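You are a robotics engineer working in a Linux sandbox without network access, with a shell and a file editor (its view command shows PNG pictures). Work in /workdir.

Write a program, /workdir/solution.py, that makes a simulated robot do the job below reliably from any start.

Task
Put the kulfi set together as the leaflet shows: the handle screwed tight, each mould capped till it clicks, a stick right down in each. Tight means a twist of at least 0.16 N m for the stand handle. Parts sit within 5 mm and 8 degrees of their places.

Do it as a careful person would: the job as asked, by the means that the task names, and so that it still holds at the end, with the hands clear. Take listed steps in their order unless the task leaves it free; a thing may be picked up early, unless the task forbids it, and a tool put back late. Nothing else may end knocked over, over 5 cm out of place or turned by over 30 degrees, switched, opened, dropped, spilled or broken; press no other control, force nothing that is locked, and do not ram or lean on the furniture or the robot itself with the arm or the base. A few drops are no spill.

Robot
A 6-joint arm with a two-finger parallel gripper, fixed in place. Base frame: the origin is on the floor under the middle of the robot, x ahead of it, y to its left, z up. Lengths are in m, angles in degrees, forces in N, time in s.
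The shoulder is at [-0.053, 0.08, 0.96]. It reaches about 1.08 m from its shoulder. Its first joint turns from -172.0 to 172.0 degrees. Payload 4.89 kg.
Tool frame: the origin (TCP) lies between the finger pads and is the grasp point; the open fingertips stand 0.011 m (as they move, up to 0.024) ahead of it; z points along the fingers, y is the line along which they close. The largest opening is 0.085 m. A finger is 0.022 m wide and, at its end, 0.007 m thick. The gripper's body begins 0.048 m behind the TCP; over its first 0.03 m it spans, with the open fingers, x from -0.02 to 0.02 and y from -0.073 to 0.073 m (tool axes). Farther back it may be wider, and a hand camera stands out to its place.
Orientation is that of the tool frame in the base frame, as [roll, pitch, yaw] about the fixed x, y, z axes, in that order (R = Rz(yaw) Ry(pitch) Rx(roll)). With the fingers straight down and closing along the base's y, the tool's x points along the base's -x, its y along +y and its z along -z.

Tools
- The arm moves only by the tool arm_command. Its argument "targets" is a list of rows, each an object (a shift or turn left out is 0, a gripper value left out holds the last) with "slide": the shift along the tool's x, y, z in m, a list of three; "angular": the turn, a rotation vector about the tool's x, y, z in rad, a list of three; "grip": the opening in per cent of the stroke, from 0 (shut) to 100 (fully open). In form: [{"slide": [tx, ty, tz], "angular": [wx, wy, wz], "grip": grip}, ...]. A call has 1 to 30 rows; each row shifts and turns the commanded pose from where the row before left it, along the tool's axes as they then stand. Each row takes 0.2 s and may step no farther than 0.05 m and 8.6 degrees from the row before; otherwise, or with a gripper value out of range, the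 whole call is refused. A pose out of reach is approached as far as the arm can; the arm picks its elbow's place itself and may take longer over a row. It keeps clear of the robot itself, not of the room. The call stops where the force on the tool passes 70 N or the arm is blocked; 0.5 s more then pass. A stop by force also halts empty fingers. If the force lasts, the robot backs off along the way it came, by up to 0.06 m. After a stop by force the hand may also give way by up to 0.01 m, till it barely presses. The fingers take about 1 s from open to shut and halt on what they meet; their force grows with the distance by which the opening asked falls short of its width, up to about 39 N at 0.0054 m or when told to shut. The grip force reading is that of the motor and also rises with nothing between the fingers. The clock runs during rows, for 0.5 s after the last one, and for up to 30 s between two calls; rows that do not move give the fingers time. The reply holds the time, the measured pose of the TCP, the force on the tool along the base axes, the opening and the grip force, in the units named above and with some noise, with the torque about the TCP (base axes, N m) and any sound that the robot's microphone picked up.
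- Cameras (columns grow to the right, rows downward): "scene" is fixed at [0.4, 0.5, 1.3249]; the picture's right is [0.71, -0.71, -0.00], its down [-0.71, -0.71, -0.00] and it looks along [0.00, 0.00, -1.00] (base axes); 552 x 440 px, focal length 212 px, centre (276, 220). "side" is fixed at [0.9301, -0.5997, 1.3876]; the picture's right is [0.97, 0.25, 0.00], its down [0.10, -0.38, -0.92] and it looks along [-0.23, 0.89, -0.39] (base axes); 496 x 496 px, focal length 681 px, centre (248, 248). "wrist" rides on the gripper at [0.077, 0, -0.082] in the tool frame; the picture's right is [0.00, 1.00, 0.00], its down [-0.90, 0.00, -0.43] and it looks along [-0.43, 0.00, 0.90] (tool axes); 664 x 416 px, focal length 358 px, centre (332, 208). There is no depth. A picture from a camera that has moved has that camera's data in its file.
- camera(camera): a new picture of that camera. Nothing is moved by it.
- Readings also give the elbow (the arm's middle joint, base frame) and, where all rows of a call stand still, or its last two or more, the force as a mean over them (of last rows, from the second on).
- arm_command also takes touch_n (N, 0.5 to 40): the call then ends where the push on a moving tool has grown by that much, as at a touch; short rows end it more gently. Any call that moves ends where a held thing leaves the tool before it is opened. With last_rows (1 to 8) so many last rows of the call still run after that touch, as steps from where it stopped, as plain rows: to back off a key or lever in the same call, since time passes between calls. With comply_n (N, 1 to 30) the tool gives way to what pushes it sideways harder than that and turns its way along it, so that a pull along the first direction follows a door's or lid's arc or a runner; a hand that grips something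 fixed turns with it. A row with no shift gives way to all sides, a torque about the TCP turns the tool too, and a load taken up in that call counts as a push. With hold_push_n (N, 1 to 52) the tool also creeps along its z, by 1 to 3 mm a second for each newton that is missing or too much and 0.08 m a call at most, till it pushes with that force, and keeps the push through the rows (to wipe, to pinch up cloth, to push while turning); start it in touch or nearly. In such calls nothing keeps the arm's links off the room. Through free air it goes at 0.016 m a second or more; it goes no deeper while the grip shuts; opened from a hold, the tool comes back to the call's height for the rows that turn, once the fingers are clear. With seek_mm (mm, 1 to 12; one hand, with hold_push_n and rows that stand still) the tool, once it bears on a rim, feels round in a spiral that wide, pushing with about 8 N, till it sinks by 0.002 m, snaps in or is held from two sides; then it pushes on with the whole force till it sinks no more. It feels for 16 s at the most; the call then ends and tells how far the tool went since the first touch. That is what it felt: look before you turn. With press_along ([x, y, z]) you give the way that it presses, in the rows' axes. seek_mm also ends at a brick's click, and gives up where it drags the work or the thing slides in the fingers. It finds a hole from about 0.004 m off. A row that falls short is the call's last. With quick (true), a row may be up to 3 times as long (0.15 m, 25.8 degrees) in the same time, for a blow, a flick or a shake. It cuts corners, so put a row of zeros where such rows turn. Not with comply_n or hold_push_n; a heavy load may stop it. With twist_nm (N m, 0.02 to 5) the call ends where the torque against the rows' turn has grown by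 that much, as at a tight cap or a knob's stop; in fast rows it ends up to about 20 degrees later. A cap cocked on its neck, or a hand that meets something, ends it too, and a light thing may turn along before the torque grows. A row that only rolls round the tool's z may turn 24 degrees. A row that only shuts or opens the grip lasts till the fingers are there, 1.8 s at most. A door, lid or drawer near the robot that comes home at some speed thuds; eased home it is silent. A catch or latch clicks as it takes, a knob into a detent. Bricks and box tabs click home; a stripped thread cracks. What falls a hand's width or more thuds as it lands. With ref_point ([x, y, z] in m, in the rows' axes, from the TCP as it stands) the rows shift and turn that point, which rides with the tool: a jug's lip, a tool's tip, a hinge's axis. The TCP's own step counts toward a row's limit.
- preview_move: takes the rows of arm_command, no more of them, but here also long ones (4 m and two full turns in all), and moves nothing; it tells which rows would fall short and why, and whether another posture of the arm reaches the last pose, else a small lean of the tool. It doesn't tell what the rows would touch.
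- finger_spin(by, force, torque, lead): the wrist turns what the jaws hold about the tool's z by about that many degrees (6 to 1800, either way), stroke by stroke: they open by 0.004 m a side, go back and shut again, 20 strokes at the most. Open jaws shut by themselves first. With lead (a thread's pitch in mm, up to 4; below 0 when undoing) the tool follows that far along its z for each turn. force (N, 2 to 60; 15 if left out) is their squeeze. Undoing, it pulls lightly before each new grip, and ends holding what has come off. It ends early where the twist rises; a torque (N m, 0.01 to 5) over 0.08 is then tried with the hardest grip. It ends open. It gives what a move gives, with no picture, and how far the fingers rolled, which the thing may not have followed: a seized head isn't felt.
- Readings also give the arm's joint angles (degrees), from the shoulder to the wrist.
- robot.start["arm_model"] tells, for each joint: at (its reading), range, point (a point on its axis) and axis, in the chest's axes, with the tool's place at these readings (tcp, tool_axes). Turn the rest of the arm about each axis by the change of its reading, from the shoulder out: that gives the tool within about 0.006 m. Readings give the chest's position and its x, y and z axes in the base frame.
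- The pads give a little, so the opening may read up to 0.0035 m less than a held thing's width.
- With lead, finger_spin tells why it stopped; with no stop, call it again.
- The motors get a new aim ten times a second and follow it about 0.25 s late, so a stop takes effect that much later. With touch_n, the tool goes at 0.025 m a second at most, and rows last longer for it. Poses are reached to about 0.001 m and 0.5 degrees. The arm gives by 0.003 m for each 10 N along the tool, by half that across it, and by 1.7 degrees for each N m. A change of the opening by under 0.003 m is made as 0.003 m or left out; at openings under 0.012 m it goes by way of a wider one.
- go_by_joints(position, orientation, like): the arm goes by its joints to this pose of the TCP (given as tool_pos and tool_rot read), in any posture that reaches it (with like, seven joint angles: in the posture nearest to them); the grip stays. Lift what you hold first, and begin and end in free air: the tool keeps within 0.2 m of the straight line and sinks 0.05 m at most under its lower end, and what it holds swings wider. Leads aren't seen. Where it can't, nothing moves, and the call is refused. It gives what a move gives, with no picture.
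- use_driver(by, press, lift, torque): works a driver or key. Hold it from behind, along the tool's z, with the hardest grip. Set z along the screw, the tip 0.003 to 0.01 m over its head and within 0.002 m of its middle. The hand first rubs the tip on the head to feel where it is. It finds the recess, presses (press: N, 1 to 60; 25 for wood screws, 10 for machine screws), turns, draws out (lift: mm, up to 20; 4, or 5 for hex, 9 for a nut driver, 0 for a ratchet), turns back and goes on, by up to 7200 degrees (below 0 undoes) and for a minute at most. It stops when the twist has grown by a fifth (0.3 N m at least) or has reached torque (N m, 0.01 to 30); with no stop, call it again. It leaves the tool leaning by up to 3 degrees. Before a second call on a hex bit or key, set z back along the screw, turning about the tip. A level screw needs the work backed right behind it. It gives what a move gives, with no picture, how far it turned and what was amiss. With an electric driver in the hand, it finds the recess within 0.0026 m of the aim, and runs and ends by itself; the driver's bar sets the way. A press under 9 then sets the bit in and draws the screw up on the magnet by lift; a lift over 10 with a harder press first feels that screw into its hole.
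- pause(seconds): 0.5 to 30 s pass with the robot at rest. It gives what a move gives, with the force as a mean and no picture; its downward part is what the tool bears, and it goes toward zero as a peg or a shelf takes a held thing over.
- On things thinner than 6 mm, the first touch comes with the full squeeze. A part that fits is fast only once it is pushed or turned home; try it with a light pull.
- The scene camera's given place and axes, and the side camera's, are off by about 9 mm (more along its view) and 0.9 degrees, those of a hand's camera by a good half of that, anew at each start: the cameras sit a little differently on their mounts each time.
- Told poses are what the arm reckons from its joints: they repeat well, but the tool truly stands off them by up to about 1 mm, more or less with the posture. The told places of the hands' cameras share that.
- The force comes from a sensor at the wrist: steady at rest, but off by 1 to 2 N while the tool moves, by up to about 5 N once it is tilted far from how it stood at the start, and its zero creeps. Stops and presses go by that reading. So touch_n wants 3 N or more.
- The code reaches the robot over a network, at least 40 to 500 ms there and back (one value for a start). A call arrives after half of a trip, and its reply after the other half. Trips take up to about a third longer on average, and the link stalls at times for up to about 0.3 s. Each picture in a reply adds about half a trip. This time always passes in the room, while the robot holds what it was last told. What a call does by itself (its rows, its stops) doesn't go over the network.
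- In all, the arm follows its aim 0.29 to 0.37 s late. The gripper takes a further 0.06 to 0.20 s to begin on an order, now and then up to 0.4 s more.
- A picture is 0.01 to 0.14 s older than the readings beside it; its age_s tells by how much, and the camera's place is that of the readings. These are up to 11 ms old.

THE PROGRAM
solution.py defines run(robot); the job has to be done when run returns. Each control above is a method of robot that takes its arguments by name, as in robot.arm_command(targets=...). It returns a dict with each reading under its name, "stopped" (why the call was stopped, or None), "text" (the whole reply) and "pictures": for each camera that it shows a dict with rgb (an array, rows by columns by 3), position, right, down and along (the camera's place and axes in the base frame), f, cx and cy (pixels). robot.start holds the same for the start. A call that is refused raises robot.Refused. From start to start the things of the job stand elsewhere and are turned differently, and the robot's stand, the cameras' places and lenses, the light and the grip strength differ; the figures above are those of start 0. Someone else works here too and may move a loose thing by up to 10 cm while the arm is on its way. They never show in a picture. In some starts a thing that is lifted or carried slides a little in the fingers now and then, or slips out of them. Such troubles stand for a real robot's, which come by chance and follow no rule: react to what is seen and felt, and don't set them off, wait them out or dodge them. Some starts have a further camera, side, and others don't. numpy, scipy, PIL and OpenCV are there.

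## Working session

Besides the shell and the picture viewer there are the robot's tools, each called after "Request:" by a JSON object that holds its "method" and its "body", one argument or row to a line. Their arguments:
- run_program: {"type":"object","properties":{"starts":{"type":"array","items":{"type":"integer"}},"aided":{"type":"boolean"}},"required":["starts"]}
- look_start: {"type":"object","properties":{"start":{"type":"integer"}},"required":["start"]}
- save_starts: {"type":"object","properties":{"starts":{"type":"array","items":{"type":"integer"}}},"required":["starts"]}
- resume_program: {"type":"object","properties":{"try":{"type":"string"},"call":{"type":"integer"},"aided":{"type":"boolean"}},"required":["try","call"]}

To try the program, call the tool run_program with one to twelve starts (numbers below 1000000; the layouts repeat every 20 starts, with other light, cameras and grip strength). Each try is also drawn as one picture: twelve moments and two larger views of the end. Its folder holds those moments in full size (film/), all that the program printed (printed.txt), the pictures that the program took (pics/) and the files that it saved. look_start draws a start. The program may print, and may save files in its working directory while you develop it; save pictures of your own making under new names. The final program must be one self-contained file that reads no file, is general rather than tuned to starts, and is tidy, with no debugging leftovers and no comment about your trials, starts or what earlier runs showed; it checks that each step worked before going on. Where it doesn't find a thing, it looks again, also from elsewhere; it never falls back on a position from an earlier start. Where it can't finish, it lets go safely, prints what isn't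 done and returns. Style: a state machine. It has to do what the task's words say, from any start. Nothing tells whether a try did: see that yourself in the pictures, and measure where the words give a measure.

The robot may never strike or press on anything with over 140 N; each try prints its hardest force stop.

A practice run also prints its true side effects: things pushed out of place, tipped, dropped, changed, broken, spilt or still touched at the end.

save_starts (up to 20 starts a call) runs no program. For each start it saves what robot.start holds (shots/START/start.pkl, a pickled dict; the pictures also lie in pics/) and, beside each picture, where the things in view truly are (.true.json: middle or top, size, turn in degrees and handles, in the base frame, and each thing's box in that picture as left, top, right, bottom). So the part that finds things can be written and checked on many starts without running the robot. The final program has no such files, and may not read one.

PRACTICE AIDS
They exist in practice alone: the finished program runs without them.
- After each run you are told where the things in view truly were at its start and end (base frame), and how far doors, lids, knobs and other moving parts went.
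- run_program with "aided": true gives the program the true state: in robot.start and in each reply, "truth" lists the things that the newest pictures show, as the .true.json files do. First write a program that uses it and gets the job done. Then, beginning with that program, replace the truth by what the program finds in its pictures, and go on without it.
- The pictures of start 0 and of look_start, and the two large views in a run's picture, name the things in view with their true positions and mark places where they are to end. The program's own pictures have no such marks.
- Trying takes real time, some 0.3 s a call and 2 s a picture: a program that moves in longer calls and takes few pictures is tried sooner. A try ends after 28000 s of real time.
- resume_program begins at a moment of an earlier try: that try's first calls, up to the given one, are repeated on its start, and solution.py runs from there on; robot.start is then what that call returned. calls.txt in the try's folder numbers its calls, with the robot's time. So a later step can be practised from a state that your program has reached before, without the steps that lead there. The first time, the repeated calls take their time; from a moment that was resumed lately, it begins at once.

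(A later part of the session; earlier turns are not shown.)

```bash
cd /workdir/dev; cat src/a_head* src/b_arm* src/b_shapes* src/c_view*
```

```text
"""Puts the kulfi set together: plate, handle, moulds, caps, sticks."""
import collections
import enum
import functools
import itertools
from dataclasses import dataclass

import cv2
import numpy as np
from scipy import ndimage
from scipy.optimize import least_squares
from scipy.spatial.transform import Rotation

MM = 0.001
UP = np.array([0.0, 0.0, 1.0])


class Setback(Exception):
    """A step did not go as planned; the scene, and above all the doubtful part, needs a new look."""

    def __init__(self, message, doubtful=None):
        super().__init__(message)
        self.doubtful = doubtful


# ---------------------------------------------------------------- geometry

def norm(v):
    return np.linalg.norm(v, axis=-1)


def unit(v):
    v = np.asarray(v, float)
    return v / np.maximum(norm(v), 1e-12)[..., None]


def dot(a, b):
    return np.sum(a * b, axis=-1)


def angle(a, b):
    """Angle between directions, in degrees."""
    return np.degrees(np.arccos(np.clip(dot(unit(a), unit(b)), -1, 1)))


def heading(degrees):
    """Level unit vector(s) at the given bearing."""
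    a = np.radians(degrees)
    return np.stack([np.cos(a), np.sin(a), np.zeros_like(a)], axis=-1)


def bearing(v):
    return np.degrees(np.arctan2(v[..., 1], v[..., 0]))


def ramp(value, low, high):
    """0 at low, rising evenly to 1 at high."""
    return np.clip((value - low) / (high - low), 0, 1)


def wrap(degrees, period=360.0):
    return (degrees + period / 2) % period - period / 2


def turn(axis, degrees):
    """Rotation matrix (or matrices) about an axis."""
    return Rotation.from_rotvec(unit(axis) * np.radians(degrees)[..., None]).as_matrix()


def frame(z, x_hint):
    """Rotation matrix (or matrices) with the given z, and x as near the hint as it can be."""
    z, x_hint = np.broadcast_arrays(unit(z), np.asarray(x_hint, float))
    x = unit(x_hint - z * dot(x_hint, z)[..., None])
    return np.stack([x, np.cross(z, x), z], axis=-1)


def pose(rotation, position):
    """Homogeneous matrix (or matrices)."""
    rotation, position = np.asarray(rotation), np.asarray(position)
    out = np.zeros(np.broadcast_shapes(rotation.shape[:-2], position.shape[:-1]) + (4, 4))
    out[..., :3, :3], out[..., :3, 3], out[..., 3, 3] = rotation, position, 1
    return out


def shifted(poses, shift):
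    return pose(poses[..., :3, :3], poses[..., :3, 3] + shift)


def carry(poses, points):
    """Points given in the frame of each pose, in the outer frame."""
    origins = poses[:3, 3] if poses.ndim == 2 else poses[..., None, :3, 3]
    return points @ np.swapaxes(poses[..., :3, :3], -1, -2) + origins


def turn_between(a, b):
    """Rotation vector from pose a to pose b, in a's axes."""
    return Rotation.from_matrix(a[:3, :3].T @ b[:3, :3]).as_rotvec()


inverse = np.linalg.inv


# ---------------------------------------------------------------- the arm

class Kinematics:
    """Closed-form joints of the arm, elbow up, with lengths from the robot's own model."""

    def __init__(self, start):
        model = start["arm_model"]
        points = np.array(model["point"]) + start["chest position"]
        axes = np.array(model["axis"])
        tcp = np.array(model["tcp"]) + start["chest position"]
        self.base = points[0]
        self.offset = dot(points[5] - self.base, axes[1])
        self.upper = norm(np.cross(points[3] - points[1], axes[1]))
        self.fore = norm(np.cross(points[4] - points[3], axes[1]))
        self.wrist = abs(dot(points[6] - points[5], axes[5]))
        self.hand = dot(tcp - points[5], axes[6])
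        self.limits = np.array(model["range"])[[0, 1, 3, 4, 5, 6]]

    def outward(self, position):
        return unit((position - self.base) * [1, 1, 0])

    def radius(self, position):
        return norm((position - self.base)[..., :2])

    def _plane(self, position, z):
        """The wrist's centre, the first joint, and the axes of the joints around the wrist."""
        centre = position - self.hand * z
        first = bearing(centre - self.base) - np.degrees(
            np.arcsin(np.clip(self.offset / self.radius(centre), -1, 1)))
        side = heading(first + 90)
        return centre, first, side, unit(np.cross(side, z))

    def tool_pose(self, position, z, roll):
        """The pose with the fingers along z and the last joint at the given reading."""
        back = self._plane(position, z)[3]
        a = np.radians(roll)[..., None]
        return pose(frame(z, back * np.cos(a) + np.cross(z, back) * np.sin(a)), position)

    def roll(self, poses):
        x, z = poses[..., :3, 0], poses[..., :3, 2]
        back = self._plane(poses[..., :3, 3], z)[3]
        return np.degrees(np.arctan2(dot(np.cross(back, x), z), dot(back, x)))

    def solve(self, poses):
        """Spare reach in m (below zero where a pose can't be taken) and points along the links."""
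        z = poses[..., :3, 2]
        centre, first, side, back = self._plane(poses[..., :3, 3], z)
        outer = centre + self.wrist * back
        inner = outer - self.offset * side
        ahead = heading(first)
        span = norm(inner - self.base)
        lean = np.arctan2(dot(inner - self.base, ahead), (inner - self.base)[..., 2])
        bend = np.arccos(np.clip((span ** 2 - self.upper ** 2 - self.fore ** 2)
                                 / (2 * self.upper * self.fore), -1, 1))
        second = lean - np.arctan2(self.fore * np.sin(bend), self.upper + self.fore * np.cos(bend))
        tip = np.arctan2(-back[..., 2], -dot(back, ahead))
        joints = np.stack([first, np.degrees(second), np.degrees(bend),
                           np.degrees(second + bend + tip), angle(side, z), self.roll(poses)], -1)
        inside = np.all((joints > self.limits[:, 0] + 2) & (joints < self.limits[:, 1] - 2), -1)
        inside &= (abs(joints[..., 4] - 90) < 72) & (joints[..., 2] < 145)
        spare = np.minimum(self.upper + self.fore - span,     # a nearly straight wrist has none either
                           ramp(abs(joints[..., 4] - 90), 62, 57) * 0.03)
        elbow = self.base + self.upper * (ahead * np.sin(second)[..., None]
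                                          + UP * np.cos(second)[..., None])
        links = np.stack([centre + 0.035 * z, centre - 0.015 * (z + back), (centre + outer) / 2,
                          outer + 0.015 * back, (outer + inner) / 2, inner - 0.015 * side,
                          0.88 * inner + 0.12 * elbow, 0.75 * inner + 0.25 * elbow], -2)
        return np.where(inside, spare, -1.0), links

    def between(self, a, b, bulge=0.0):
        """Poses from a to b that swing round the base and keep the last joint within its range."""
        start, end = a[:3, 3], b[:3, 3]
        rolls = self.roll(np.stack([a, b]))
        swing = wrap(bearing(end - self.base) - bearing(start - self.base))
        count = max((norm(end - start) + 2 * abs(bulge)) / 0.008, angle(a[:3, 2], b[:3, 2]) / 2,
                    abs(rolls[1] - rolls[0]) / 4)
        t = np.linspace(0, 1, int(count) + 2)[:, None]
        back, forth = turn(UP, np.array(-swing)), turn(UP, swing * t[:, 0])

        def blend(p, q):
            return np.einsum("nij,nj->ni", forth, (1 - t) * p + t * (back @ q))

        places = self.base + blend(start - self.base, end - self.base)
        return self.tool_pose(places + bulge * np.sin(np.pi * t) * self.outward(places),
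                              unit(blend(a[:3, 2], b[:3, 2])),
                              rolls[0] + t[:, 0] * (rolls[1] - rolls[0]))


def straight(a, b, spacing=0.004):
    """Poses on the straight line from a to b."""
    rotation = turn_between(a, b)
    count = max(norm(b[:3, 3] - a[:3, 3]) / spacing, np.degrees(norm(rotation)) / 2)
    t = np.linspace(0, 1, int(count) + 2)[:, None]
    return pose(a[:3, :3] @ Rotation.from_rotvec(t * rotation).as_matrix(),
                (1 - t) * a[:3, 3] + t * b[:3, 3])


class Arm:
    """Turns poses into rows, and keeps track of the commanded pose that rows start from."""

    STROKE = 0.085

    def __init__(self, robot):
        self.robot = robot
        self.grip = 100.0
        self.heard = ""
        self.note(robot.start)
        self.aim = self.pose

    def note(self, reply):
        self.reply = reply
        self.pose = pose(Rotation.from_euler("xyz", reply["tool_rot"], degrees=True).as_matrix(),
                         reply["tool_pos"])
        self.gap = reply["finger_gap"]
        self.force = np.array(reply.get("mean force", reply["wrist_force"]))
        self.heard += str(reply.get("heard", ""))
        self.stopped = next((key for key in reply if "leant" in key), reply["stopped"])

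    @property
    def gripping(self):
        return self.grip == 0 and self.gap > 0.003 and self.reply["grasp_force"] > 8

    def follow(self, path, step=0.04, **options):
        """Goes along the poses of a path; tells whether it got to their end without a stop."""
        lengths = [max(norm(b[:3, 3] - a[:3, 3]) / step,
                       np.degrees(norm(turn_between(a, b))) / min(8.0, step * 400))
                   for a, b in zip(path, path[1:])]
        progress = np.concatenate([[0], np.cumsum(lengths)])
        count = max(1, int(np.ceil(progress[-1])))
        places = np.interp(np.linspace(0, progress[-1], count + 1)[1:], progress, range(len(path)))
        poses = []
        for place in places:
            i = min(int(place), len(path) - 2)
            a, b, t = path[i], path[i + 1], place - i
            poses.append(pose(a[:3, :3] @ Rotation.from_rotvec(t * turn_between(a, b)).as_matrix(),
                              (1 - t) * a[:3, 3] + t * b[:3, 3]))
        poses.append(poses[-1])
        for first in range(0, len(poses), 30):
            rows = []
            for target in poses[first:first + 30]:
                slide = (inverse(self.aim) @ target)[:3, 3]
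                rows.append({"slide": slide.tolist(), "grip": self.grip,
                             "angular": turn_between(self.aim, target).tolist()})
                self.aim = target
            self.note(self.robot.arm_command(targets=rows, **options))
            if self.stopped:
                self.aim = self.pose
                return False
        return True

    def move(self, target, step=0.04, **options):
        return self.follow(np.stack([self.aim, target]), step, **options)

    def settle(self):
        """With nothing pushing on the tool, its measured pose corrects the reckoned aim."""
        off = norm(self.pose[:3, 3] - self.aim[:3, 3])
        share = 0.4 if off < 0.002 else 1.0
        self.aim = pose(self.aim[:3, :3] @ Rotation.from_rotvec(
            share * turn_between(self.aim, self.pose)).as_matrix(),
            (1 - share) * self.aim[:3, 3] + share * self.pose[:3, 3])

    def by_joints(self, target):
        """Goes to a pose in a posture like the one that the arm had at the start."""
        orientation = Rotation.from_matrix(target[:3, :3]).as_euler("xyz", degrees=True)
        self.note(self.robot.go_by_joints(position=target[:3, 3].tolist(), orientation=orientation.tolist(),
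                                          like=list(self.robot.start["joint angles"])))
        self.aim = self.pose

    def set_gap(self, gap):
        self.grip = float(np.clip(100 * gap / self.STROKE, 0, 100))
        self.note(self.robot.arm_command(targets=[{"grip": self.grip}]))

    def spin(self, degrees, **options):
        """Turns what is between the fingers, stroke by stroke."""
        self.note(self.robot.finger_spin(by=degrees, **options))
        self.aim, self.grip = self.pose, min(100.0, 100 * self.gap / self.STROKE)


# ---------------------------------------------------------------- shapes

def circle(height, radius, centre=(0, 0, 0)):
    """Points and tangents round a level circle."""
    around = np.linspace(0, 360, int(np.clip(radius * 3.5, 16, 120)), endpoint=False)
    return MM * (np.add(centre, [0, 0, height]) + radius * heading(around)), heading(around + 90)


def segment(a, b, count=5):
    a, b = np.asarray(a, float), np.asarray(b, float)
    t = (np.arange(count)[:, None] + 0.5) / count
    return MM * (a + t * (b - a)), np.tile(unit(b - a), (count, 1))


def hexagon(height, across, down=None):
    """Edges of a hexagon whose flats face x, and of the prism that reaches down from it."""
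    corners = across / np.sqrt(3) * heading(np.arange(30, 390, 60)) + UP * height
    edges = [segment(a, b) for a, b in zip(corners, np.roll(corners, 1, 0))]
    return edges + [segment(a, a - UP * down) for a in corners if down]


class Kind:
    """A part's shape, round about its z with the origin in its foot, and the edges that it shows.

    The profile lists (height, radius) in mm. Curves and flanks are listed by the cue that shows
    them; a flank is the silhouette between two heights. A bore is a centre, a radius and a height.
    """

    def __init__(self, name, profile, curves, flanks=None, bores=(), period=None):
        self.name, self.period = name, period
        self.heights, self.radii = MM * np.array(profile, float).T
        self.length, self.width = self.heights[-1], 2 * self.radii.max()
        self.curves = {cue: [np.concatenate(c) for c in zip(*some)] for cue, some in curves.items()}
        self.flanks = flanks or {}
        self.bores = [[MM * np.asarray(measure) for measure in bore] for bore in bores]
        self.middle = UP * self.length / 2
        self.slices = np.unique(np.round(np.r_[self.heights[:-1] + 0.0006, self.heights[1:] - 0.0006], 3))

    def radius(self, height):
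        return np.interp(height, self.heights, self.radii, left=0, right=0)

    def contains(self, points, inset=0.0004):
        height = points[..., 2]
        inside = ((norm(points[..., :2]) < self.radius(height) - inset)
                  & (height > inset) & (height < self.length - inset))
        for centre, radius, top in self.bores:
            inside &= (norm(points[..., :2] - centre[:2]) > radius + inset) | (height > top + inset)
        return inside

    def hides(self, points, eye):
        """Which of the points the part hides from an eye, all in its own frame."""
        rays = unit(eye - points)
        nearest = -dot(points[:, :2], rays[:, :2]) / (dot(rays[:, :2], rays[:, :2]) + 1e-9)
        steps = [np.full(len(points), step) for step in (0.001, 0.002, 0.004, 0.008, 0.016)] + [nearest]
        steps += [(height - points[:, 2]) / np.where(rays[:, 2], rays[:, 2], 1e-9)
                  for height in self.slices]
        steps = np.clip(steps, 0.001, norm(eye - points))[..., None]
        return self.contains(points + steps * rays).any(0)

    def edges(self, eye):
        """For each cue, the points and tangents of the edges seen from a place in this frame."""
        found = {cue: [curve] for cue, curve in self.curves.items()}
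        for cue, flanks in self.flanks.items():
            for low, high in flanks:
                r0, r1 = self.radius(MM * np.array([low + 0.01, high - 0.01])) / MM
                graze = (r0 + (r1 - r0) * (eye[2] / MM - low) / (high - low)) * MM / norm(eye[:2])
                for side in (-1, 1) if abs(graze) < 0.9 else ():
                    out = heading(bearing(eye) + side * np.degrees(np.arccos(graze)))
                    found.setdefault(cue, []).append(segment(
                        r0 * out + low * UP, r1 * out + high * UP, int((high - low) / 2.5) + 1))
        for cue, some in found.items():
            points, tangents = (np.concatenate(c) for c in zip(*some))
            seen = ~self.hides(points, eye)
            yield cue, points[seen], tangents[seen]

    @functools.lru_cache(None)
    def skin(self, spacing):
        """Points all over the surface."""
        outline = np.column_stack([np.r_[0, self.radii, 0], np.r_[0, self.heights, self.length]])
        along = np.r_[0, np.cumsum(norm(np.diff(outline, axis=0)))]
        stations = np.union1d(np.arange(0, along[-1], spacing), along)
        return np.concatenate([
            r * heading(np.linspace(0, 360, int(2 * np.pi * r / spacing) + 1, endpoint=False)) + z * UP
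            for r, z in zip(*(np.interp(stations, along, c) for c in outline.T))])


MAT = 0.008       # thickness of the mats that parts may lie on
HOLES = 66 * heading(np.arange(0, 360, 60))

STAND = Kind(
    "stand", [(0, 90), (6.3, 89.3), (6.8, 16.8), (10, 14), (42, 14), (42.01, 8.2), (57, 8.2),
              (59, 6.8), (59.01, 4), (72, 4), (73, 3)],
    {"any": [circle(6.3, 89.3), circle(6.8, 16.8), circle(42, 14), circle(73, 3),
             *hexagon(57, 16.4, 15), *hexagon(42, 16.4), *hexagon(59, 13.6)]},
    {"any": [(12, 42)]}, period=60)
PLATE = Kind(
    "plate", [(0, 91), (4, 91), (4.01, 16), (18, 16)],
    {"orange": [circle(z, r, centre) for z in (0.5, 4)
                for r, centre in [(91, (0, 0, 0))] + [(18.3, hole) for hole in HOLES]],
     "any": [circle(18, 16), *hexagon(18, 17.2)]},
    bores=[(hole, 18.3, 4) for hole in HOLES], period=60)
HANDLE = Kind(
    "handle", [(0, 10.8), (16, 10.8), (21.6, 4.8), (66, 4.8), (72.6, 6.4), (77.3, 13.8), (96, 13.8),
               (100, 9)],
    {"any": [circle(0, 10.8), circle(16, 10.8), circle(21.6, 4.8), circle(72.6, 6.4),
             circle(77.3, 13.6), circle(96, 13.6), circle(100, 9)]},
    {"any": [(0, 16), (22, 66), (72.6, 77.3), (77.3, 96)]})
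MOULD = Kind(
    "mould", [(0, 11.6), (1, 12.8), (75, 21)],
    {"rim": [circle(75, 20.2)], "any": [circle(0, 11.6), circle(75, 21), circle(75, 19.5)]},
    {"any": [(1, 75)]})
CAP = Kind(
    "cap", [(0, 24.5), (11, 24.5), (11.01, 8), (22, 8)],
    {"green": [circle(0, 24.5)],
     "any": [circle(0, 21.3), circle(8, 4), circle(10.8, 24.5), circle(22, 8), circle(22, 6)]},
    {"green": [(0, 11)]}, bores=[((0, 0), 21.3, 8)])
STICK = Kind(
    "stick", [(0, 2.7), (0.8, 3.5), (124.2, 3.5), (125, 2.7)],
    {"any": [circle(0, 2.9), circle(125, 2.9)]}, {"any": [(1, 124)]})


CAMERA = np.array([0.077, 0, -0.082])           # in tool axes
SIGHT = unit([-0.33, 0, 0.944])                 # from the camera, between the fingers and ahead of them


def fingertip(gap):
    """How far the fingertips stand ahead of the TCP at an opening."""
    return np.interp(gap, [0.016, 0.045, 0.060, 0.085], [0.0244, 0.0218, 0.019, 0.011])


def hand_slabs(gap):
    """The gripper as convex slabs in tool axes: an outline in y and z, and a range of x, in mm."""
    g, tip = gap / MM / 2, fingertip(gap) / MM
    knee = (np.interp(g, [0, 20, 42.5], [64, 69, 70]), np.interp(g, [0, 42.5], [-65, -90]))
    finger = [([(g, tip), (g + 8, tip), (g + 15, tip - 6), (g + 16, tip - 37), (g, tip - 37)], -11, 11),
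              ([(g + 16, tip - 33), (g + 32, tip - 46), (knee[0], knee[1] + 4), (knee[0], knee[1] - 7),
                (38, -95), (g + 2, tip - 37)], -14, 14),
              ([(g + 2, tip - 38), (g + 14, tip - 38), (g + 14, tip - 50), (10, -78)], -20, 20)]
    finger += [([(-y, z) for y, z in outline], x0, x1) for outline, x0, x1 in finger]
    body = [(42, -90, -48, -20, 20), (18, -125, -82, -58, -35), (18, -120, -76, 58, 98),
            (40, -200, -90, -22, 22), (22, -200, -90, -40, 60)]
    return finger + [([(-y, z0), (y, z0), (y, z1), (-y, z1)], x0, x1) for y, z0, z1, x0, x1 in body]


# ---------------------------------------------------------------- pictures

def sample(image, pixels):
    """The image's values at any array of pixel places; zero outside of it."""
    flat = np.asarray(pixels, np.float32).reshape(-1, 2)
    count = len(flat)
    flat = np.resize(flat, (count // 1024 + 1, 1024, 2))
    values = cv2.remap(image, flat, None, cv2.INTER_LINEAR)
    return values.reshape(-1, *image.shape[2:])[:count].reshape(pixels.shape[:-1] + image.shape[2:])


def tint(colour, name):
    """How much each pixel of a white-balanced picture has the named colour, from 0 to 1."""
    hue, saturation, value = cv2.split(cv2.cvtColor(colour, cv2.COLOR_RGB2HSV))
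    if name == "black":
        return ramp(value, 0.65, 0.45) * ramp(saturation, 0.3, 0.18)
    if name == "steel":
        return ramp(saturation, 0.25, 0.12)
    middle, spread, least, most, light = {
        "green": (115, 30, 0.3, 1, 0.3), "orange": (24, 6, 0.56, 1, 0.3),
        "bamboo": (41, 3.5, 0.28, 0.56, 0.3), "wood": (33, 9, 0.28, 0.58, 0.85)}[name]
    return (ramp(abs(hue - middle), 1.7 * spread, spread) * ramp(saturation, least - 0.08, least)
            * ramp(saturation, most + 0.08, most) * ramp(value, light - 0.15, light))


def grain(colour, cue):
    """Edge strength at each pixel, as a vector at twice the angle of the edge's normal."""
    if cue == "rim":
        light = cv2.GaussianBlur(np.sqrt(colour.min(2)), (0, 0), 0.9)
        xx, yy, xy = (cv2.Sobel(light, -1, *order, scale=0.25) for order in ((2, 0), (0, 2), (1, 1)))
        return np.dstack([yy - xx, -2 * xy]) * (2.5 * (xx + yy < 0))[..., None]
    red, green, blue = cv2.split(colour)
    if cue == "green":
        layers = [2 * np.maximum(green - np.maximum(red, blue), 0)]
    elif cue == "orange":
        layers = [np.maximum(red - blue, 0)]
    else:
        layers = [np.sqrt(red + green + blue) * 0.8, red - green, (red + green) / 2 - blue]
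    field = 0
    for layer in layers:
        layer = cv2.GaussianBlur(layer, (0, 0), 0.6)
        x, y = cv2.Sobel(layer, -1, 1, 0, scale=0.125), cv2.Sobel(layer, -1, 0, 1, scale=0.125)
        field = field + np.dstack([x * x - y * y, 2 * x * y])
    return field / np.sqrt(cv2.magnitude(*cv2.split(field)) + 1e-9)[..., None]


def soften(strength):
    """Edge strength brought into -1 to 1, so that a faint edge counts nearly as much as a bold one."""
    return strength / (abs(strength) + 0.025)


def doubled(direction):
    x, y = direction[..., 0], direction[..., 1]
    return np.stack([x * x - y * y, 2 * x * y], -1).astype(np.float32)


class View:
    """A picture of the wrist camera with the place it was taken from."""

    def __init__(self, picture, tool, gap):
        self.rgb = np.ascontiguousarray(picture["rgb"][..., :3], np.uint8)
        self.grey = cv2.cvtColor(self.rgb, cv2.COLOR_RGB2GRAY)
        self.focal = picture["f"]
        self.centre = np.array([picture["cx"], picture["cy"]]) - 0.5
        axes = np.column_stack([picture["right"], picture["down"], picture["along"]])
        self.told = pose(Rotation.from_matrix(axes).as_matrix(), picture["position"])
        self.tool, self.gap = tool, gap
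        self.mount(np.eye(4))

    def mount(self, correction):
        self.pose = self.told @ correction
        self.eye = self.pose[:3, 3]

    def develop(self, white):
        """Balances the colours and masks the fingers, once the camera is calibrated."""
        self.colour = (self.rgb / white).astype(np.float32)
        self.layers = {}
        clear = np.zeros_like(self.grey)
        clear[2:-2, 2:-2] = 1
        for outline, *sides in hand_slabs(self.gap)[:7]:
            corners = MM * np.array([(x, y, z) for y, z in outline for x in sides])
            pixels = np.int32(self.project(carry(self.tool, corners)))
            cv2.fillConvexPoly(clear, cv2.convexHull(pixels), 0)
        self.clear = cv2.erode(clear, np.ones((7, 7))).astype(np.float32)

    def layer(self, make, name):
        """A picture derived from this one; the last two are kept."""
        if (make, name) not in self.layers:
            self.layers = {**dict(list(self.layers.items())[-1:]), (make, name): make(self.colour, name)}
        return self.layers[make, name]

    def project(self, points):
        local = (points - self.eye) @ self.pose[:3, :3]
        return self.centre + self.focal * local[..., :2] / np.maximum(local[..., 2:], 0.005)

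    def sees(self, points):
        return sample(self.clear, self.project(points)) > 0.99

    def on_level(self, pixels, height):
        flat = (pixels - self.centre) / self.focal
        rays = np.concatenate([flat, np.ones_like(flat[..., :1])], -1) @ self.pose[:3, :3].T
        return self.eye + rays * ((height - self.eye[2]) / np.minimum(rays[..., 2:], -0.05))


def white_of(views):
    """The colour of middling grey in these pictures."""
    pixels = np.concatenate([view.rgb[:250:3, ::3].reshape(-1, 3) for view in views]).astype(float)
    pixels = pixels[(pixels.min(1) > 40) & (pixels.max(1) < 245)]
    white = pixels.mean(0)
    for _ in range(4):
        balanced = pixels / white
        white = pixels[np.ptp(balanced, axis=1) < 0.12 * balanced.mean(1)].mean(0)
    return white


def calibrate(views, height):
    """The wrist camera's true seat on its mount and the table's height, from the cloth's pattern."""
    sift, matcher = cv2.SIFT_create(900), cv2.BFMatcher()
    features = []
    for view in views:
        view.mount(np.eye(4))
        keys, descriptors = sift.detectAndCompute(view.grey, None)
        features.append((np.array([key.pt for key in keys]).reshape(-1, 2) - 0.25, descriptors))
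    pairs = []
    for (a, (at_a, of_a)), (b, (at_b, of_b)) in itertools.combinations(zip(views, features), 2):
        if norm(a.eye - b.eye) > 0.45 or min(len(at_a), len(at_b)) < 20:
            continue
        found = np.array([(m.queryIdx, m.trainIdx) for m, n in matcher.knnMatch(of_a, of_b, k=2)
                          if m.distance < 0.8 * n.distance], int).reshape(-1, 2)
        p, q = at_a[found[:, 0]], at_b[found[:, 1]]
        near = norm(a.on_level(p, height) - b.on_level(q, height)) < 0.06
        if near.sum() >= 15:
            flat = cv2.findHomography(p[near], q[near], cv2.RANSAC, 1.2)[1].ravel() > 0
            if flat.sum() >= 15:
                pairs.append((a, b, p[near][flat][:120], q[near][flat][:120]))
    if len(pairs) < 4:
        raise Setback("too little of the table was seen to calibrate the camera")

    def correction(x):
        return pose(Rotation.from_rotvec(x[3:6]).as_matrix(), x[:3])

    def misses(x):
        for view in views:
            view.mount(correction(x))
        return np.concatenate([(b.project(a.on_level(p, x[6])) - q).ravel() for a, b, p, q in pairs])

    best = least_squares(misses, [0, 0, 0, 0, 0, 0, height], loss="soft_l1", f_scale=0.4, x_scale=0.01)
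    misses(best.x)
    return correction(best.x), best.x[6]
```

```bash
cd /workdir/dev; cat src/d_fit* src/e_find* src/f_terrain*
```

```text
# ---------------------------------------------------------------- fitting a shape to pictures

class EdgeFit:
    """Moves a part's shape until its edges lie on those in the pictures.

    The spread says how far it may shift (mm) along and turn (degrees) about the given axes.
    """

    STEP = 0.5      # pixels between the samples across an edge

    def __init__(self, kind, views, spread, axes, blockers=(), pivot=None):
        self.kind, self.views, self.axes, self.blockers = kind, views, axes, blockers
        self.pivot = kind.middle if pivot is None else pivot
        self.count = 0      # edge points in view
        self.spread = np.r_[MM * np.array(spread[:3]), np.radians(spread[3:])]
        self.random = np.random.default_rng(0)

    def moved(self, place, x):
        x = x * self.spread
        middle = carry(place, self.pivot)
        rotation = Rotation.from_rotvec(self.axes @ x[3:]).as_matrix()
        return pose(rotation, middle - rotation @ middle + self.axes @ x[:3]) @ place

    def probe(self, place, scale):
        """For each edge point, its shift in pixels with each motion and the edge strength across it."""
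        middle = carry(place, self.pivot)
        lines = []
        for view in self.views:
            for cue, points, tangents in self.kind.edges(carry(inverse(place), view.eye)):
                points, tangents = carry(place, points), tangents @ place[:3, :3].T
                keep = view.sees(points)
                for other in self.blockers:
                    local = inverse(other.pose)
                    keep[keep] = ~other.kind.hides(carry(local, points[keep]), carry(local, view.eye))
                points, pixels = points[keep], view.project(points[keep])
                along = unit(view.project(points + 1e-4 * tangents[keep]) - pixels)
                normals = along[:, ::-1] * [-1, 1]
                motions = [*self.axes.T] + [np.cross(axis, points - middle) for axis in self.axes.T]
                shifts = np.stack([dot(view.project(points + 1e-4 * motion) - pixels, normals)
                                   for motion in motions], -1) * 1e4 * self.spread
                lines.append((view.layer(grain, cue), view.clear, pixels, normals, shifts))
        shifts = np.concatenate([line[-1] for line in lines] or [np.zeros((0, 6))])
        self.count = len(shifts)
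        if self.count < 12:
            return None
        reach = min(70, 4 + 2.2 * scale * np.percentile(norm(shifts), 90))
        across = self.STEP * np.arange(-int(reach / self.STEP), int(reach / self.STEP) + 1)
        strength = []
        for field, clear, pixels, normals, _ in lines:
            spots = pixels[:, None] + across[:, None] * normals[:, None]
            strength.append(dot(sample(field, spots), doubled(normals)[:, None]) * sample(clear, spots))
        return shifts, np.concatenate(strength)

    def search(self, shifts, strength, scale):
        """The best motion, by ever narrower random draws on ever sharper edges."""
        thin = slice(None, None, len(shifts) // 700 + 1)
        shifts, strength = shifts[thin], soften(strength[thin])
        width = strength.shape[1]
        rows = np.arange(len(shifts)) * width
        sway = np.median(norm(shifts))
        best = np.zeros((1, 6))
        for count in (900, 400, 300, 200):
            blur = max(0.6, 0.22 * scale * sway) / self.STEP
            smooth = (ndimage.gaussian_filter1d(strength, blur, mode="constant")
                      - 0.7 * ndimage.gaussian_filter1d(strength, 3 * blur, mode="constant"))
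            draws = np.concatenate([best, best[self.random.integers(len(best), size=count)]
                                    + scale * self.random.normal(size=(count, 6))])
            columns = np.clip(draws @ shifts.T / self.STEP + width / 2, 0, width - 1).astype(int)
            scores = smooth.ravel()[rows + columns].mean(1)
            best = draws[np.argsort(-scores * (1 - 0.01 * dot(draws, draws)))[:8]]
            scale *= 0.45
        return best[0]

    def polish(self, shifts, strength, total):
        """Least squares on the nearest strong edges; gives the motion and the share of edges found."""
        left, centre, right = strength[:, :-2], strength[:, 1:-1], strength[:, 2:]
        weight = soften(centre) * ((centre > left) & (centre >= right) & (centre > 0))
        offset = self.STEP * (np.arange(centre.shape[1]) - centre.shape[1] // 2
                              + (right - left) / np.maximum(2 * (2 * centre - left - right), 1e-9))
        x = np.zeros(6)
        for tolerance in (1.4, 1.1, 0.8, 0.8):
            pull = weight * np.exp(-0.5 * ((offset - (shifts @ x)[:, None]) / tolerance) ** 2)
            chosen = np.arange(len(pull)), pull.argmax(1)
            trust, aim = pull[chosen], offset[chosen]
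            weighted = shifts.T * trust ** 2
            x = np.linalg.solve(weighted @ shifts + 2 * np.eye(6), weighted @ aim - 2 * total)
        return x, trust.mean()

    def run(self, place):
        """The fitted pose and its score, from 0 to 1."""
        total, score = np.zeros(6), 0.0
        for scale, coarse in ((1, True), (0.25, True), (0, False), (0, False)):
            probed = self.probe(place, scale)
            if probed is None:
                return place, 0.0
            if coarse:
                x = self.search(*probed, scale)
            else:
                x, score = self.polish(*probed, total)
            place, total = self.moved(place, x), total + x
        return place, score


# ---------------------------------------------------------------- finding parts on the table

@dataclass(eq=False)
class Rest:
    """A way that a part may rest on a level surface, and how to spot it from above."""
    kind: Kind
    tilt: float         # degrees between its axis and the vertical
    levels: tuple       # mm over the surface at which its outline shows
    cue: str            # the edges that mark it
    colour: str
    spread: tuple       # how far off a first guess may be: mm along and degrees about x, y, z
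    least: float        # the lowest score of a fit at which it counts as found

    @property
    def lying(self):
        return 0 < self.tilt < 180


def resting(kind, tilt, place, direction):
    """A part's pose with its middle over a place on a surface, and its top leaning in a direction."""
    rotation = turn(UP, np.array(float(direction))) @ turn([0, 1, 0], np.array(float(tilt)))
    skin = (kind.skin(0.004) - kind.middle) @ rotation.T
    return pose(rotation, place - rotation @ kind.middle - UP * skin[:, 2].min())


RESTS = [
    Rest(STAND, 0, (6,), "any", "steel", (3, 3, 2, 1, 1, 20), 0.38),
    Rest(PLATE, 0, (14,), None, "orange", (4, 4, 5, 6, 6, 20), 0.4),
    Rest(CAP, 0, (11,), None, "green", (2, 2, 3, 7, 7, 0), 0.45),
    Rest(MOULD, 0, (75,), "rim", None, (2, 2, 3, 1, 1, 0), 0.45),
    Rest(STICK, 0, (60, 90, 120), None, "bamboo", (1.5, 1.5, 2, 1, 1, 0), 0.36),
    Rest(MOULD, 84, (17,), "any", "steel", (3, 2, 2, 0, 3, 5), 0.42),
    Rest(HANDLE, 88, (12,), "any", "black", (2, 2, 2, 0, 3, 4), 0.3),
    Rest(HANDLE, 0, (97,), None, "black", (2, 2, 3, 1, 1, 0), 0.36),
    Rest(STICK, 90, (4,), None, "bamboo", (3, 2, 3, 0, 3, 4), 0.4),
    Rest(CAP, 180, (20,), None, "green", (2, 2, 2, 5, 5, 0), 0.45),
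    Rest(CAP, 146, (20,), None, "green", (3, 3, 3, 10, 5, 10), 0.48),
    Rest(CAP, 90, (24,), None, "green", (3, 3, 3, 0, 5, 10), 0.48),
]


def rest_of(kind, place):
    tilt = angle(place[:3, 2], UP)
    return min((rest for rest in RESTS if rest.kind is kind), key=lambda rest: abs(rest.tilt - tilt))


class Chart:
    """A grid over a part of the table, on which pictures are laid as if taken from straight above."""

    def __init__(self, low, size, cell=0.002):
        self.low, self.size, self.cell = np.array(low[:2]), tuple(int(n) for n in size), cell

    @classmethod
    def around(cls, points, margin):
        low, high = points[:, :2].min(0) - margin, points[:, :2].max(0) + margin
        return cls(low, (high - low) / 0.002)

    def finer(self):
        return Chart(self.low - self.cell / 4, 2 * np.array(self.size), self.cell / 2)

    def blank(self, *depth, dtype=np.float32):
        return np.zeros((*self.size[::-1], *depth), dtype)

    def place(self, column, row, height):
        return np.array([*(self.low + self.cell * np.array([column, row])), height])

    def cells(self, points):
        return (points[..., :2] - self.low) / self.cell

    def index(self, points):
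        """Rows and columns of the cells under the points."""
        cells = np.clip(self.cells(points) + 0.5, 0, np.array(self.size) - 1).astype(np.int32)
        return cells[..., 1], cells[..., 0]

    def window(self, view, height):
        """The part of this chart that a view shows, and its place in this chart's arrays."""
        rows, columns = view.grey.shape
        rows, columns = self.index(view.on_level(np.array([[0, 0], [columns, 0], [0, rows], [columns, rows]]), height))
        part = Chart(self.place(columns.min(), rows.min(), 0), (np.ptp(columns) + 1, np.ptp(rows) + 1))
        return part, np.s_[rows.min():rows.max() + 1, columns.min():columns.max() + 1]

    def lay(self, view, image, height):
        """An image of a view, as it would lie on the level at this height."""
        grid = np.column_stack([[self.cell, 0, 0], [0, self.cell, 0], [*self.low, height] - view.eye])
        lens = np.array([[view.focal, 0, view.centre[0]], [0, view.focal, view.centre[1]], [0, 0, 1]])
        return cv2.warpPerspective(image, lens @ view.pose[:3, :3].T @ grid, self.size,
                                   flags=cv2.INTER_LINEAR | cv2.WARP_INVERSE_MAP)


class Finder:
    """Lists the places where parts may be, from several pictures at once."""

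    def __init__(self, views, chart, surfaces):
        self.views, self.chart, self.surfaces = views, chart, surfaces

    def fused(self, rest, surface):
        """Edge grain and colour at a rest's levels, as the mean over the pictures of each cell."""
        count, edges, tinted = self.chart.blank() + 0.6, self.chart.blank(2), self.chart.blank()
        for view, level in itertools.product(self.views, rest.levels):
            height = surface + MM * level
            part, where = self.chart.window(view, height)
            clear = cv2.erode(part.lay(view, view.clear, height), np.ones((3, 3)))
            count[where] += clear
            if rest.colour:
                tinted[where] += clear * part.lay(view, view.layer(tint, rest.colour), height)
            if rest.cue:
                field = grain(part.finer().lay(view, view.colour, height), rest.cue)
                field /= (cv2.magnitude(*cv2.split(field)) + 0.025)[..., None]
                edges[where] += clear[..., None] * cv2.resize(field, part.size, interpolation=cv2.INTER_AREA)
        return cv2.GaussianBlur(edges / count[..., None], (0, 0), 0.6), tinted / count

    def stencils(self, rest, direction):
        """What the grain and the colour look like round a part that rests this way."""
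        kind, place = rest.kind, resting(rest.kind, rest.tilt, np.zeros(3), direction)
        half = int(max(kind.width, kind.length * rest.lying) * 0.6 / self.chart.cell) + 5
        patch = Chart([-half * self.chart.cell] * 2, [2 * half + 1] * 2)
        edges, body = patch.blank(2), patch.blank()
        for cue, points, tangents in kind.edges(carry(inverse(place), np.array([0.001, 0, 5]))):
            points, tangents = carry(place, points), tangents @ place[:3, :3].T
            near = (abs(points[:, 2] - MM * rest.levels[0]) < 0.015) & (cue == rest.cue)
            np.add.at(edges, patch.index(points[near]), -doubled(tangents[near]))
        skin = kind.skin(0.001)
        if kind is MOULD and rest.lying:    # polished steel shows streaks along its length
            lengthwise = unit(0.1 * unit(skin * [1, 1, 0]) + UP) @ place[:3, :3].T
            np.add.at(edges, patch.index(carry(place, skin)), -0.012 * doubled(lengthwise))
        if kind is HANDLE:                  # only its knob is black
            skin = skin[skin[:, 2] > 0.074]
        body[patch.index(carry(place, skin))] = 1
        rim = cv2.dilate(body, np.ones((7, 7))) - cv2.dilate(body, np.ones((3, 3)))
        return edges / max(norm(edges).sum(), 1e-9), body / body.sum() - 0.5 * rim / rim.sum()

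    def candidates(self, rest, count):
        """The likeliest places and directions, best first."""
        best, choice = self.chart.blank(), self.chart.blank()
        for surface in self.surfaces:
            edges, tinted = self.fused(rest, surface)
            for direction in range(0, 360, 8 if rest.lying else 360):
                lines, body = self.stencils(rest, direction)
                score = 0.25 * cv2.filter2D(tinted, -1, body)
                for k in range(2 if rest.cue else 0):
                    score += cv2.filter2D(edges[..., k], -1, lines[..., k])
                choice[score > best] = direction
                best = np.maximum(best, score)
        apart = int(max(0.6 * rest.kind.width, 0.015) / self.chart.cell)
        for _ in range(count):
            row, column = np.unravel_index(best.argmax(), best.shape)
            if best[row, column] < 0.05:
                return
            yield self.chart.place(column, row, 0), float(choice[row, column])
            cv2.circle(best, (int(column), int(row)), apart, 0, -1)


# ---------------------------------------------------------------- what is in the way

def disc(radius):
    return cv2.getStructuringElement(cv2.MORPH_ELLIPSE, (2 * radius + 1,) * 2)


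def patches(mask, opening, least):
    """The mask's patches that are neither thin nor small."""
    labels, count = ndimage.label(cv2.morphologyEx(np.uint8(mask), cv2.MORPH_OPEN, disc(opening)))
    sizes = np.bincount(labels.ravel())
    return [np.uint8(labels == k) for k in range(1, count + 1) if sizes[k] > least]


def hull(cells, like):
    return cv2.fillConvexPoly(np.zeros_like(like), cv2.convexHull(np.int32(cells)), 1)


def distance_inside(mask):
    return cv2.distanceTransform(np.uint8(mask), cv2.DIST_L2, 5)


class Table:
    """Maps of the bare cloth, of the mats, and of the strange things that stand around."""

    RACK = 0.020    # height of the wooden pegs and battens on the mats

    def __init__(self, views, chart, height, base):
        self.chart, self.height = chart, height
        layers, dull, wood, seen = [], 0, 0, 0.1
        for view in views:
            colour = cv2.GaussianBlur(chart.lay(view, view.colour, height), (0, 0), 0.7)
            clear = cv2.erode(chart.lay(view, view.clear, height), disc(5))
            detail = colour - cv2.GaussianBlur(colour, (0, 0), 2.5)
            energy = cv2.blur(dot(detail, detail), (5, 5))
            layers.append((view.eye, clear > 0.5, np.float16(detail / np.sqrt(energy + 0.001)[..., None])))
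            dull = dull + (clear * (energy < 0.001) * (colour.max(2) < 1) * (tint(colour, "green") < 0.3)
                           * (np.ptp(colour, axis=2) > 0.1 * colour.max(2)))
            wood = wood + clear * chart.lay(view, tint(view.colour, "wood"), height + self.RACK)
            seen = seen + clear
        alike, pairs = chart.blank(), chart.blank() + 0.1
        for (eye, clear, detail), (eye2, clear2, detail2) in itertools.combinations(layers, 2):
            if 0.1 < norm(eye - eye2) < 0.5:    # flat cloth shows the same pattern from every side
                alike += (clear & clear2) * cv2.blur(dot(np.float32(detail), detail2), (11, 11))
                pairs += clear & clear2
        self.bare = sum(patches(alike > 0.4 * pairs, 7, 2500), chart.blank(dtype=np.uint8))
        if not self.bare.any():
            raise Setback("the table was not found")
        cloth = cv2.findNonZero(self.bare)[:, 0]
        covered = hull(cloth, self.bare) > self.bare
        self.mats = np.zeros_like(self.bare)
        dull = sum(patches((dull > np.maximum(0.15 * seen, 1.5)) & covered, 2, 30), self.mats)
        for group in patches(cv2.dilate(dull, disc(14)), 0, 0):
            if (group & dull).sum() > 1500:
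                self.mats |= cv2.dilate(hull(cv2.findNonZero(group & dull), group), disc(2))
        self.racks = self.mats & (wood > 0.7 * seen)
        self.top = hull(cv2.findNonZero(self.bare | self.mats), self.bare)
        behind = hull(np.r_[cloth, 2 * cloth - chart.cells(base)], self.bare)
        self.strange = (cv2.erode(behind, disc(10)) > (self.bare | self.mats)) & (pairs > 2)

    def clear_round(self, part, margin):
        """Takes nothing to be strange that lies within a margin round a part."""
        mark = np.ones_like(self.bare)
        mark[self.chart.index(carry(part.pose, part.kind.skin(0.004)))] = 0
        self.strange &= distance_inside(mark) * self.chart.cell > margin

    def ground(self):
        """Heights in mm; a strange thing is taken to be the taller the wider it is."""
        strange = cv2.dilate(sum(patches(self.strange, 7, 0), np.zeros_like(self.bare)), disc(3))
        heights = strange * (45 + 2 * distance_inside(strange) * self.chart.cell / MM)
        return np.uint8(np.clip(heights, np.maximum(self.mats * MAT, self.racks * self.RACK) / MM, 255))


class Terrain:
    """A height map of all that stands on the table, to tell how much room a pose leaves."""

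    MARGINS = np.array([1, 2, 4, 8, 15])        # mm
    LINK = ((30, 60), (45, 52), (60, 40))       # mm beside and below the middle of the arm's links

    def __init__(self, table, parts, block):
        self.chart, self.height = table.chart.finer(), table.height
        inland = distance_inside(table.top) * table.chart.cell      # how far the table's edge is
        heights, self.bare, self.inland = (cv2.resize(layer, self.chart.size, interpolation=cv2.INTER_NEAREST)
                                           for layer in (table.ground(), table.bare, inland))
        for points in [carry(part.pose, part.kind.skin(0.0008)) for part in parts] + [block]:
            np.maximum.at(heights, self.chart.index(points),
                          np.uint8(np.clip((points[:, 2] - self.height) / MM + 0.5, 0, 255)))
        coarse = np.float32(cv2.dilate(heights, disc(4))[::5, ::5])
        self.link_floor = self.height + MM * np.max(
            [cv2.dilate(coarse, disc(radius // 5)) + rise for radius, rise in self.LINK], 0)
        self.maps = []
        for step in np.diff(self.MARGINS, prepend=0):
            heights = cv2.dilate(heights, disc(int(step)))
            self.maps.append(heights)

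    def free_spots(self, allowed):
        """Up to four places on bare cloth, of those allowed, with room round them and far from the edge."""
        room = distance_inside(self.bare & (self.maps[0] == 0)) * self.chart.cell
        merit = (room > 0.045) * (np.minimum(room, 0.08) + 0.3 * np.minimum(self.inland, 0.16))
        rows, columns = np.mgrid[:room.shape[0]:5, :room.shape[1]:5].reshape(2, -1)
        places = np.column_stack([self.chart.low + self.chart.cell * np.c_[columns, rows],
                                  np.full(len(rows), self.height)])
        merit = merit[rows, columns] * allowed(places)
        for _ in range(4):
            if merit.any():
                spot = places[merit.argmax()]
                merit[norm(places - spot) < 0.12] = 0
                yield spot

    def bears(self, points):
        """Whether all the points are over the table, and not near its edge."""
        return self.inland[self.chart.index(points)].min() > 0.02

    def exposure(self, place):
        """From 0 to 1, how near the table's edge a part at this pose lies, or would get if it rolled."""
        ends = place[:3, 3] + np.outer([-0.1, 0.1], np.cross(place[:3, 2], UP))
        return ramp(self.inland[self.chart.index(ends)].min(), 0.15, 0)

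    def passes(self, links):
        """Whether the arm's links, given by points along their middles, stay clear."""
        rows, columns = self.chart.index(links)
        return np.all(links[..., 2] > self.link_floor[rows // 5, columns // 5], -1)

    def room(self, tools, body):
        """For each tool pose, the widest margin in mm that the body's points keep; 0 in a collision."""
        points, least_height = body
        room = np.zeros(len(tools))
        for first in range(0, len(tools), 400):
            places = carry(tools[first:first + 400].astype(np.float32), points)
            rows, columns = self.chart.index(places)
            heights = (places[..., 2] - self.height) / MM
            tool, point = np.nonzero(heights - self.maps[-1][rows, columns] < self.MARGINS[-1])
            rows, columns, heights = rows[tool, point], columns[tool, point], heights[tool, point]
            for margin, widened in zip(self.MARGINS, self.maps):
                close = heights - widened[rows, columns] < np.minimum(margin, least_height[point])
                clear = np.bincount(tool[close], minlength=len(places)) == 0
                room[first:first + 400][clear] = margin
        return room


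@functools.lru_cache(None)
def hand_points(millimetres):
    """Points over the gripper's surface at an opening."""
    points = []
    for number, (outline, x0, x1) in enumerate(hand_slabs(MM * millimetres)):
        spacing = 6 if number < 7 else 10
        corners = np.array(outline, float)
        rim = np.concatenate([np.linspace(a, b, int(norm(b - a) / spacing) + 1, endpoint=False)
                              for a, b in zip(corners, np.roll(corners, -1, 0))])
        face = np.r_[rim, (rim[::2] + 2 * corners.mean(0)) / 3, (2 * rim[::2] + corners.mean(0)) / 3]
        for x in np.linspace(x0, x1, int((x1 - x0) / spacing) + 2):
            points.append(np.insert(face if x in (x0, x1) else rim, 0, x, axis=1))
    return MM * np.concatenate(points)


def body_of(gap, held=None):
    """The points that must keep clear, in tool axes, and the most height in mm that each needs."""
    points = hand_points(round(gap / MM))
    least_height = np.where(points[:, 2] > fingertip(gap) - 0.012, 1.0, np.inf)
    if held is not None:
        skin = carry(held.in_hand, held.kind.skin(0.006))
        points, least_height = np.r_[points, skin], np.r_[least_height, np.full(len(skin), np.inf)]
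    return points.astype(np.float32), least_height
```

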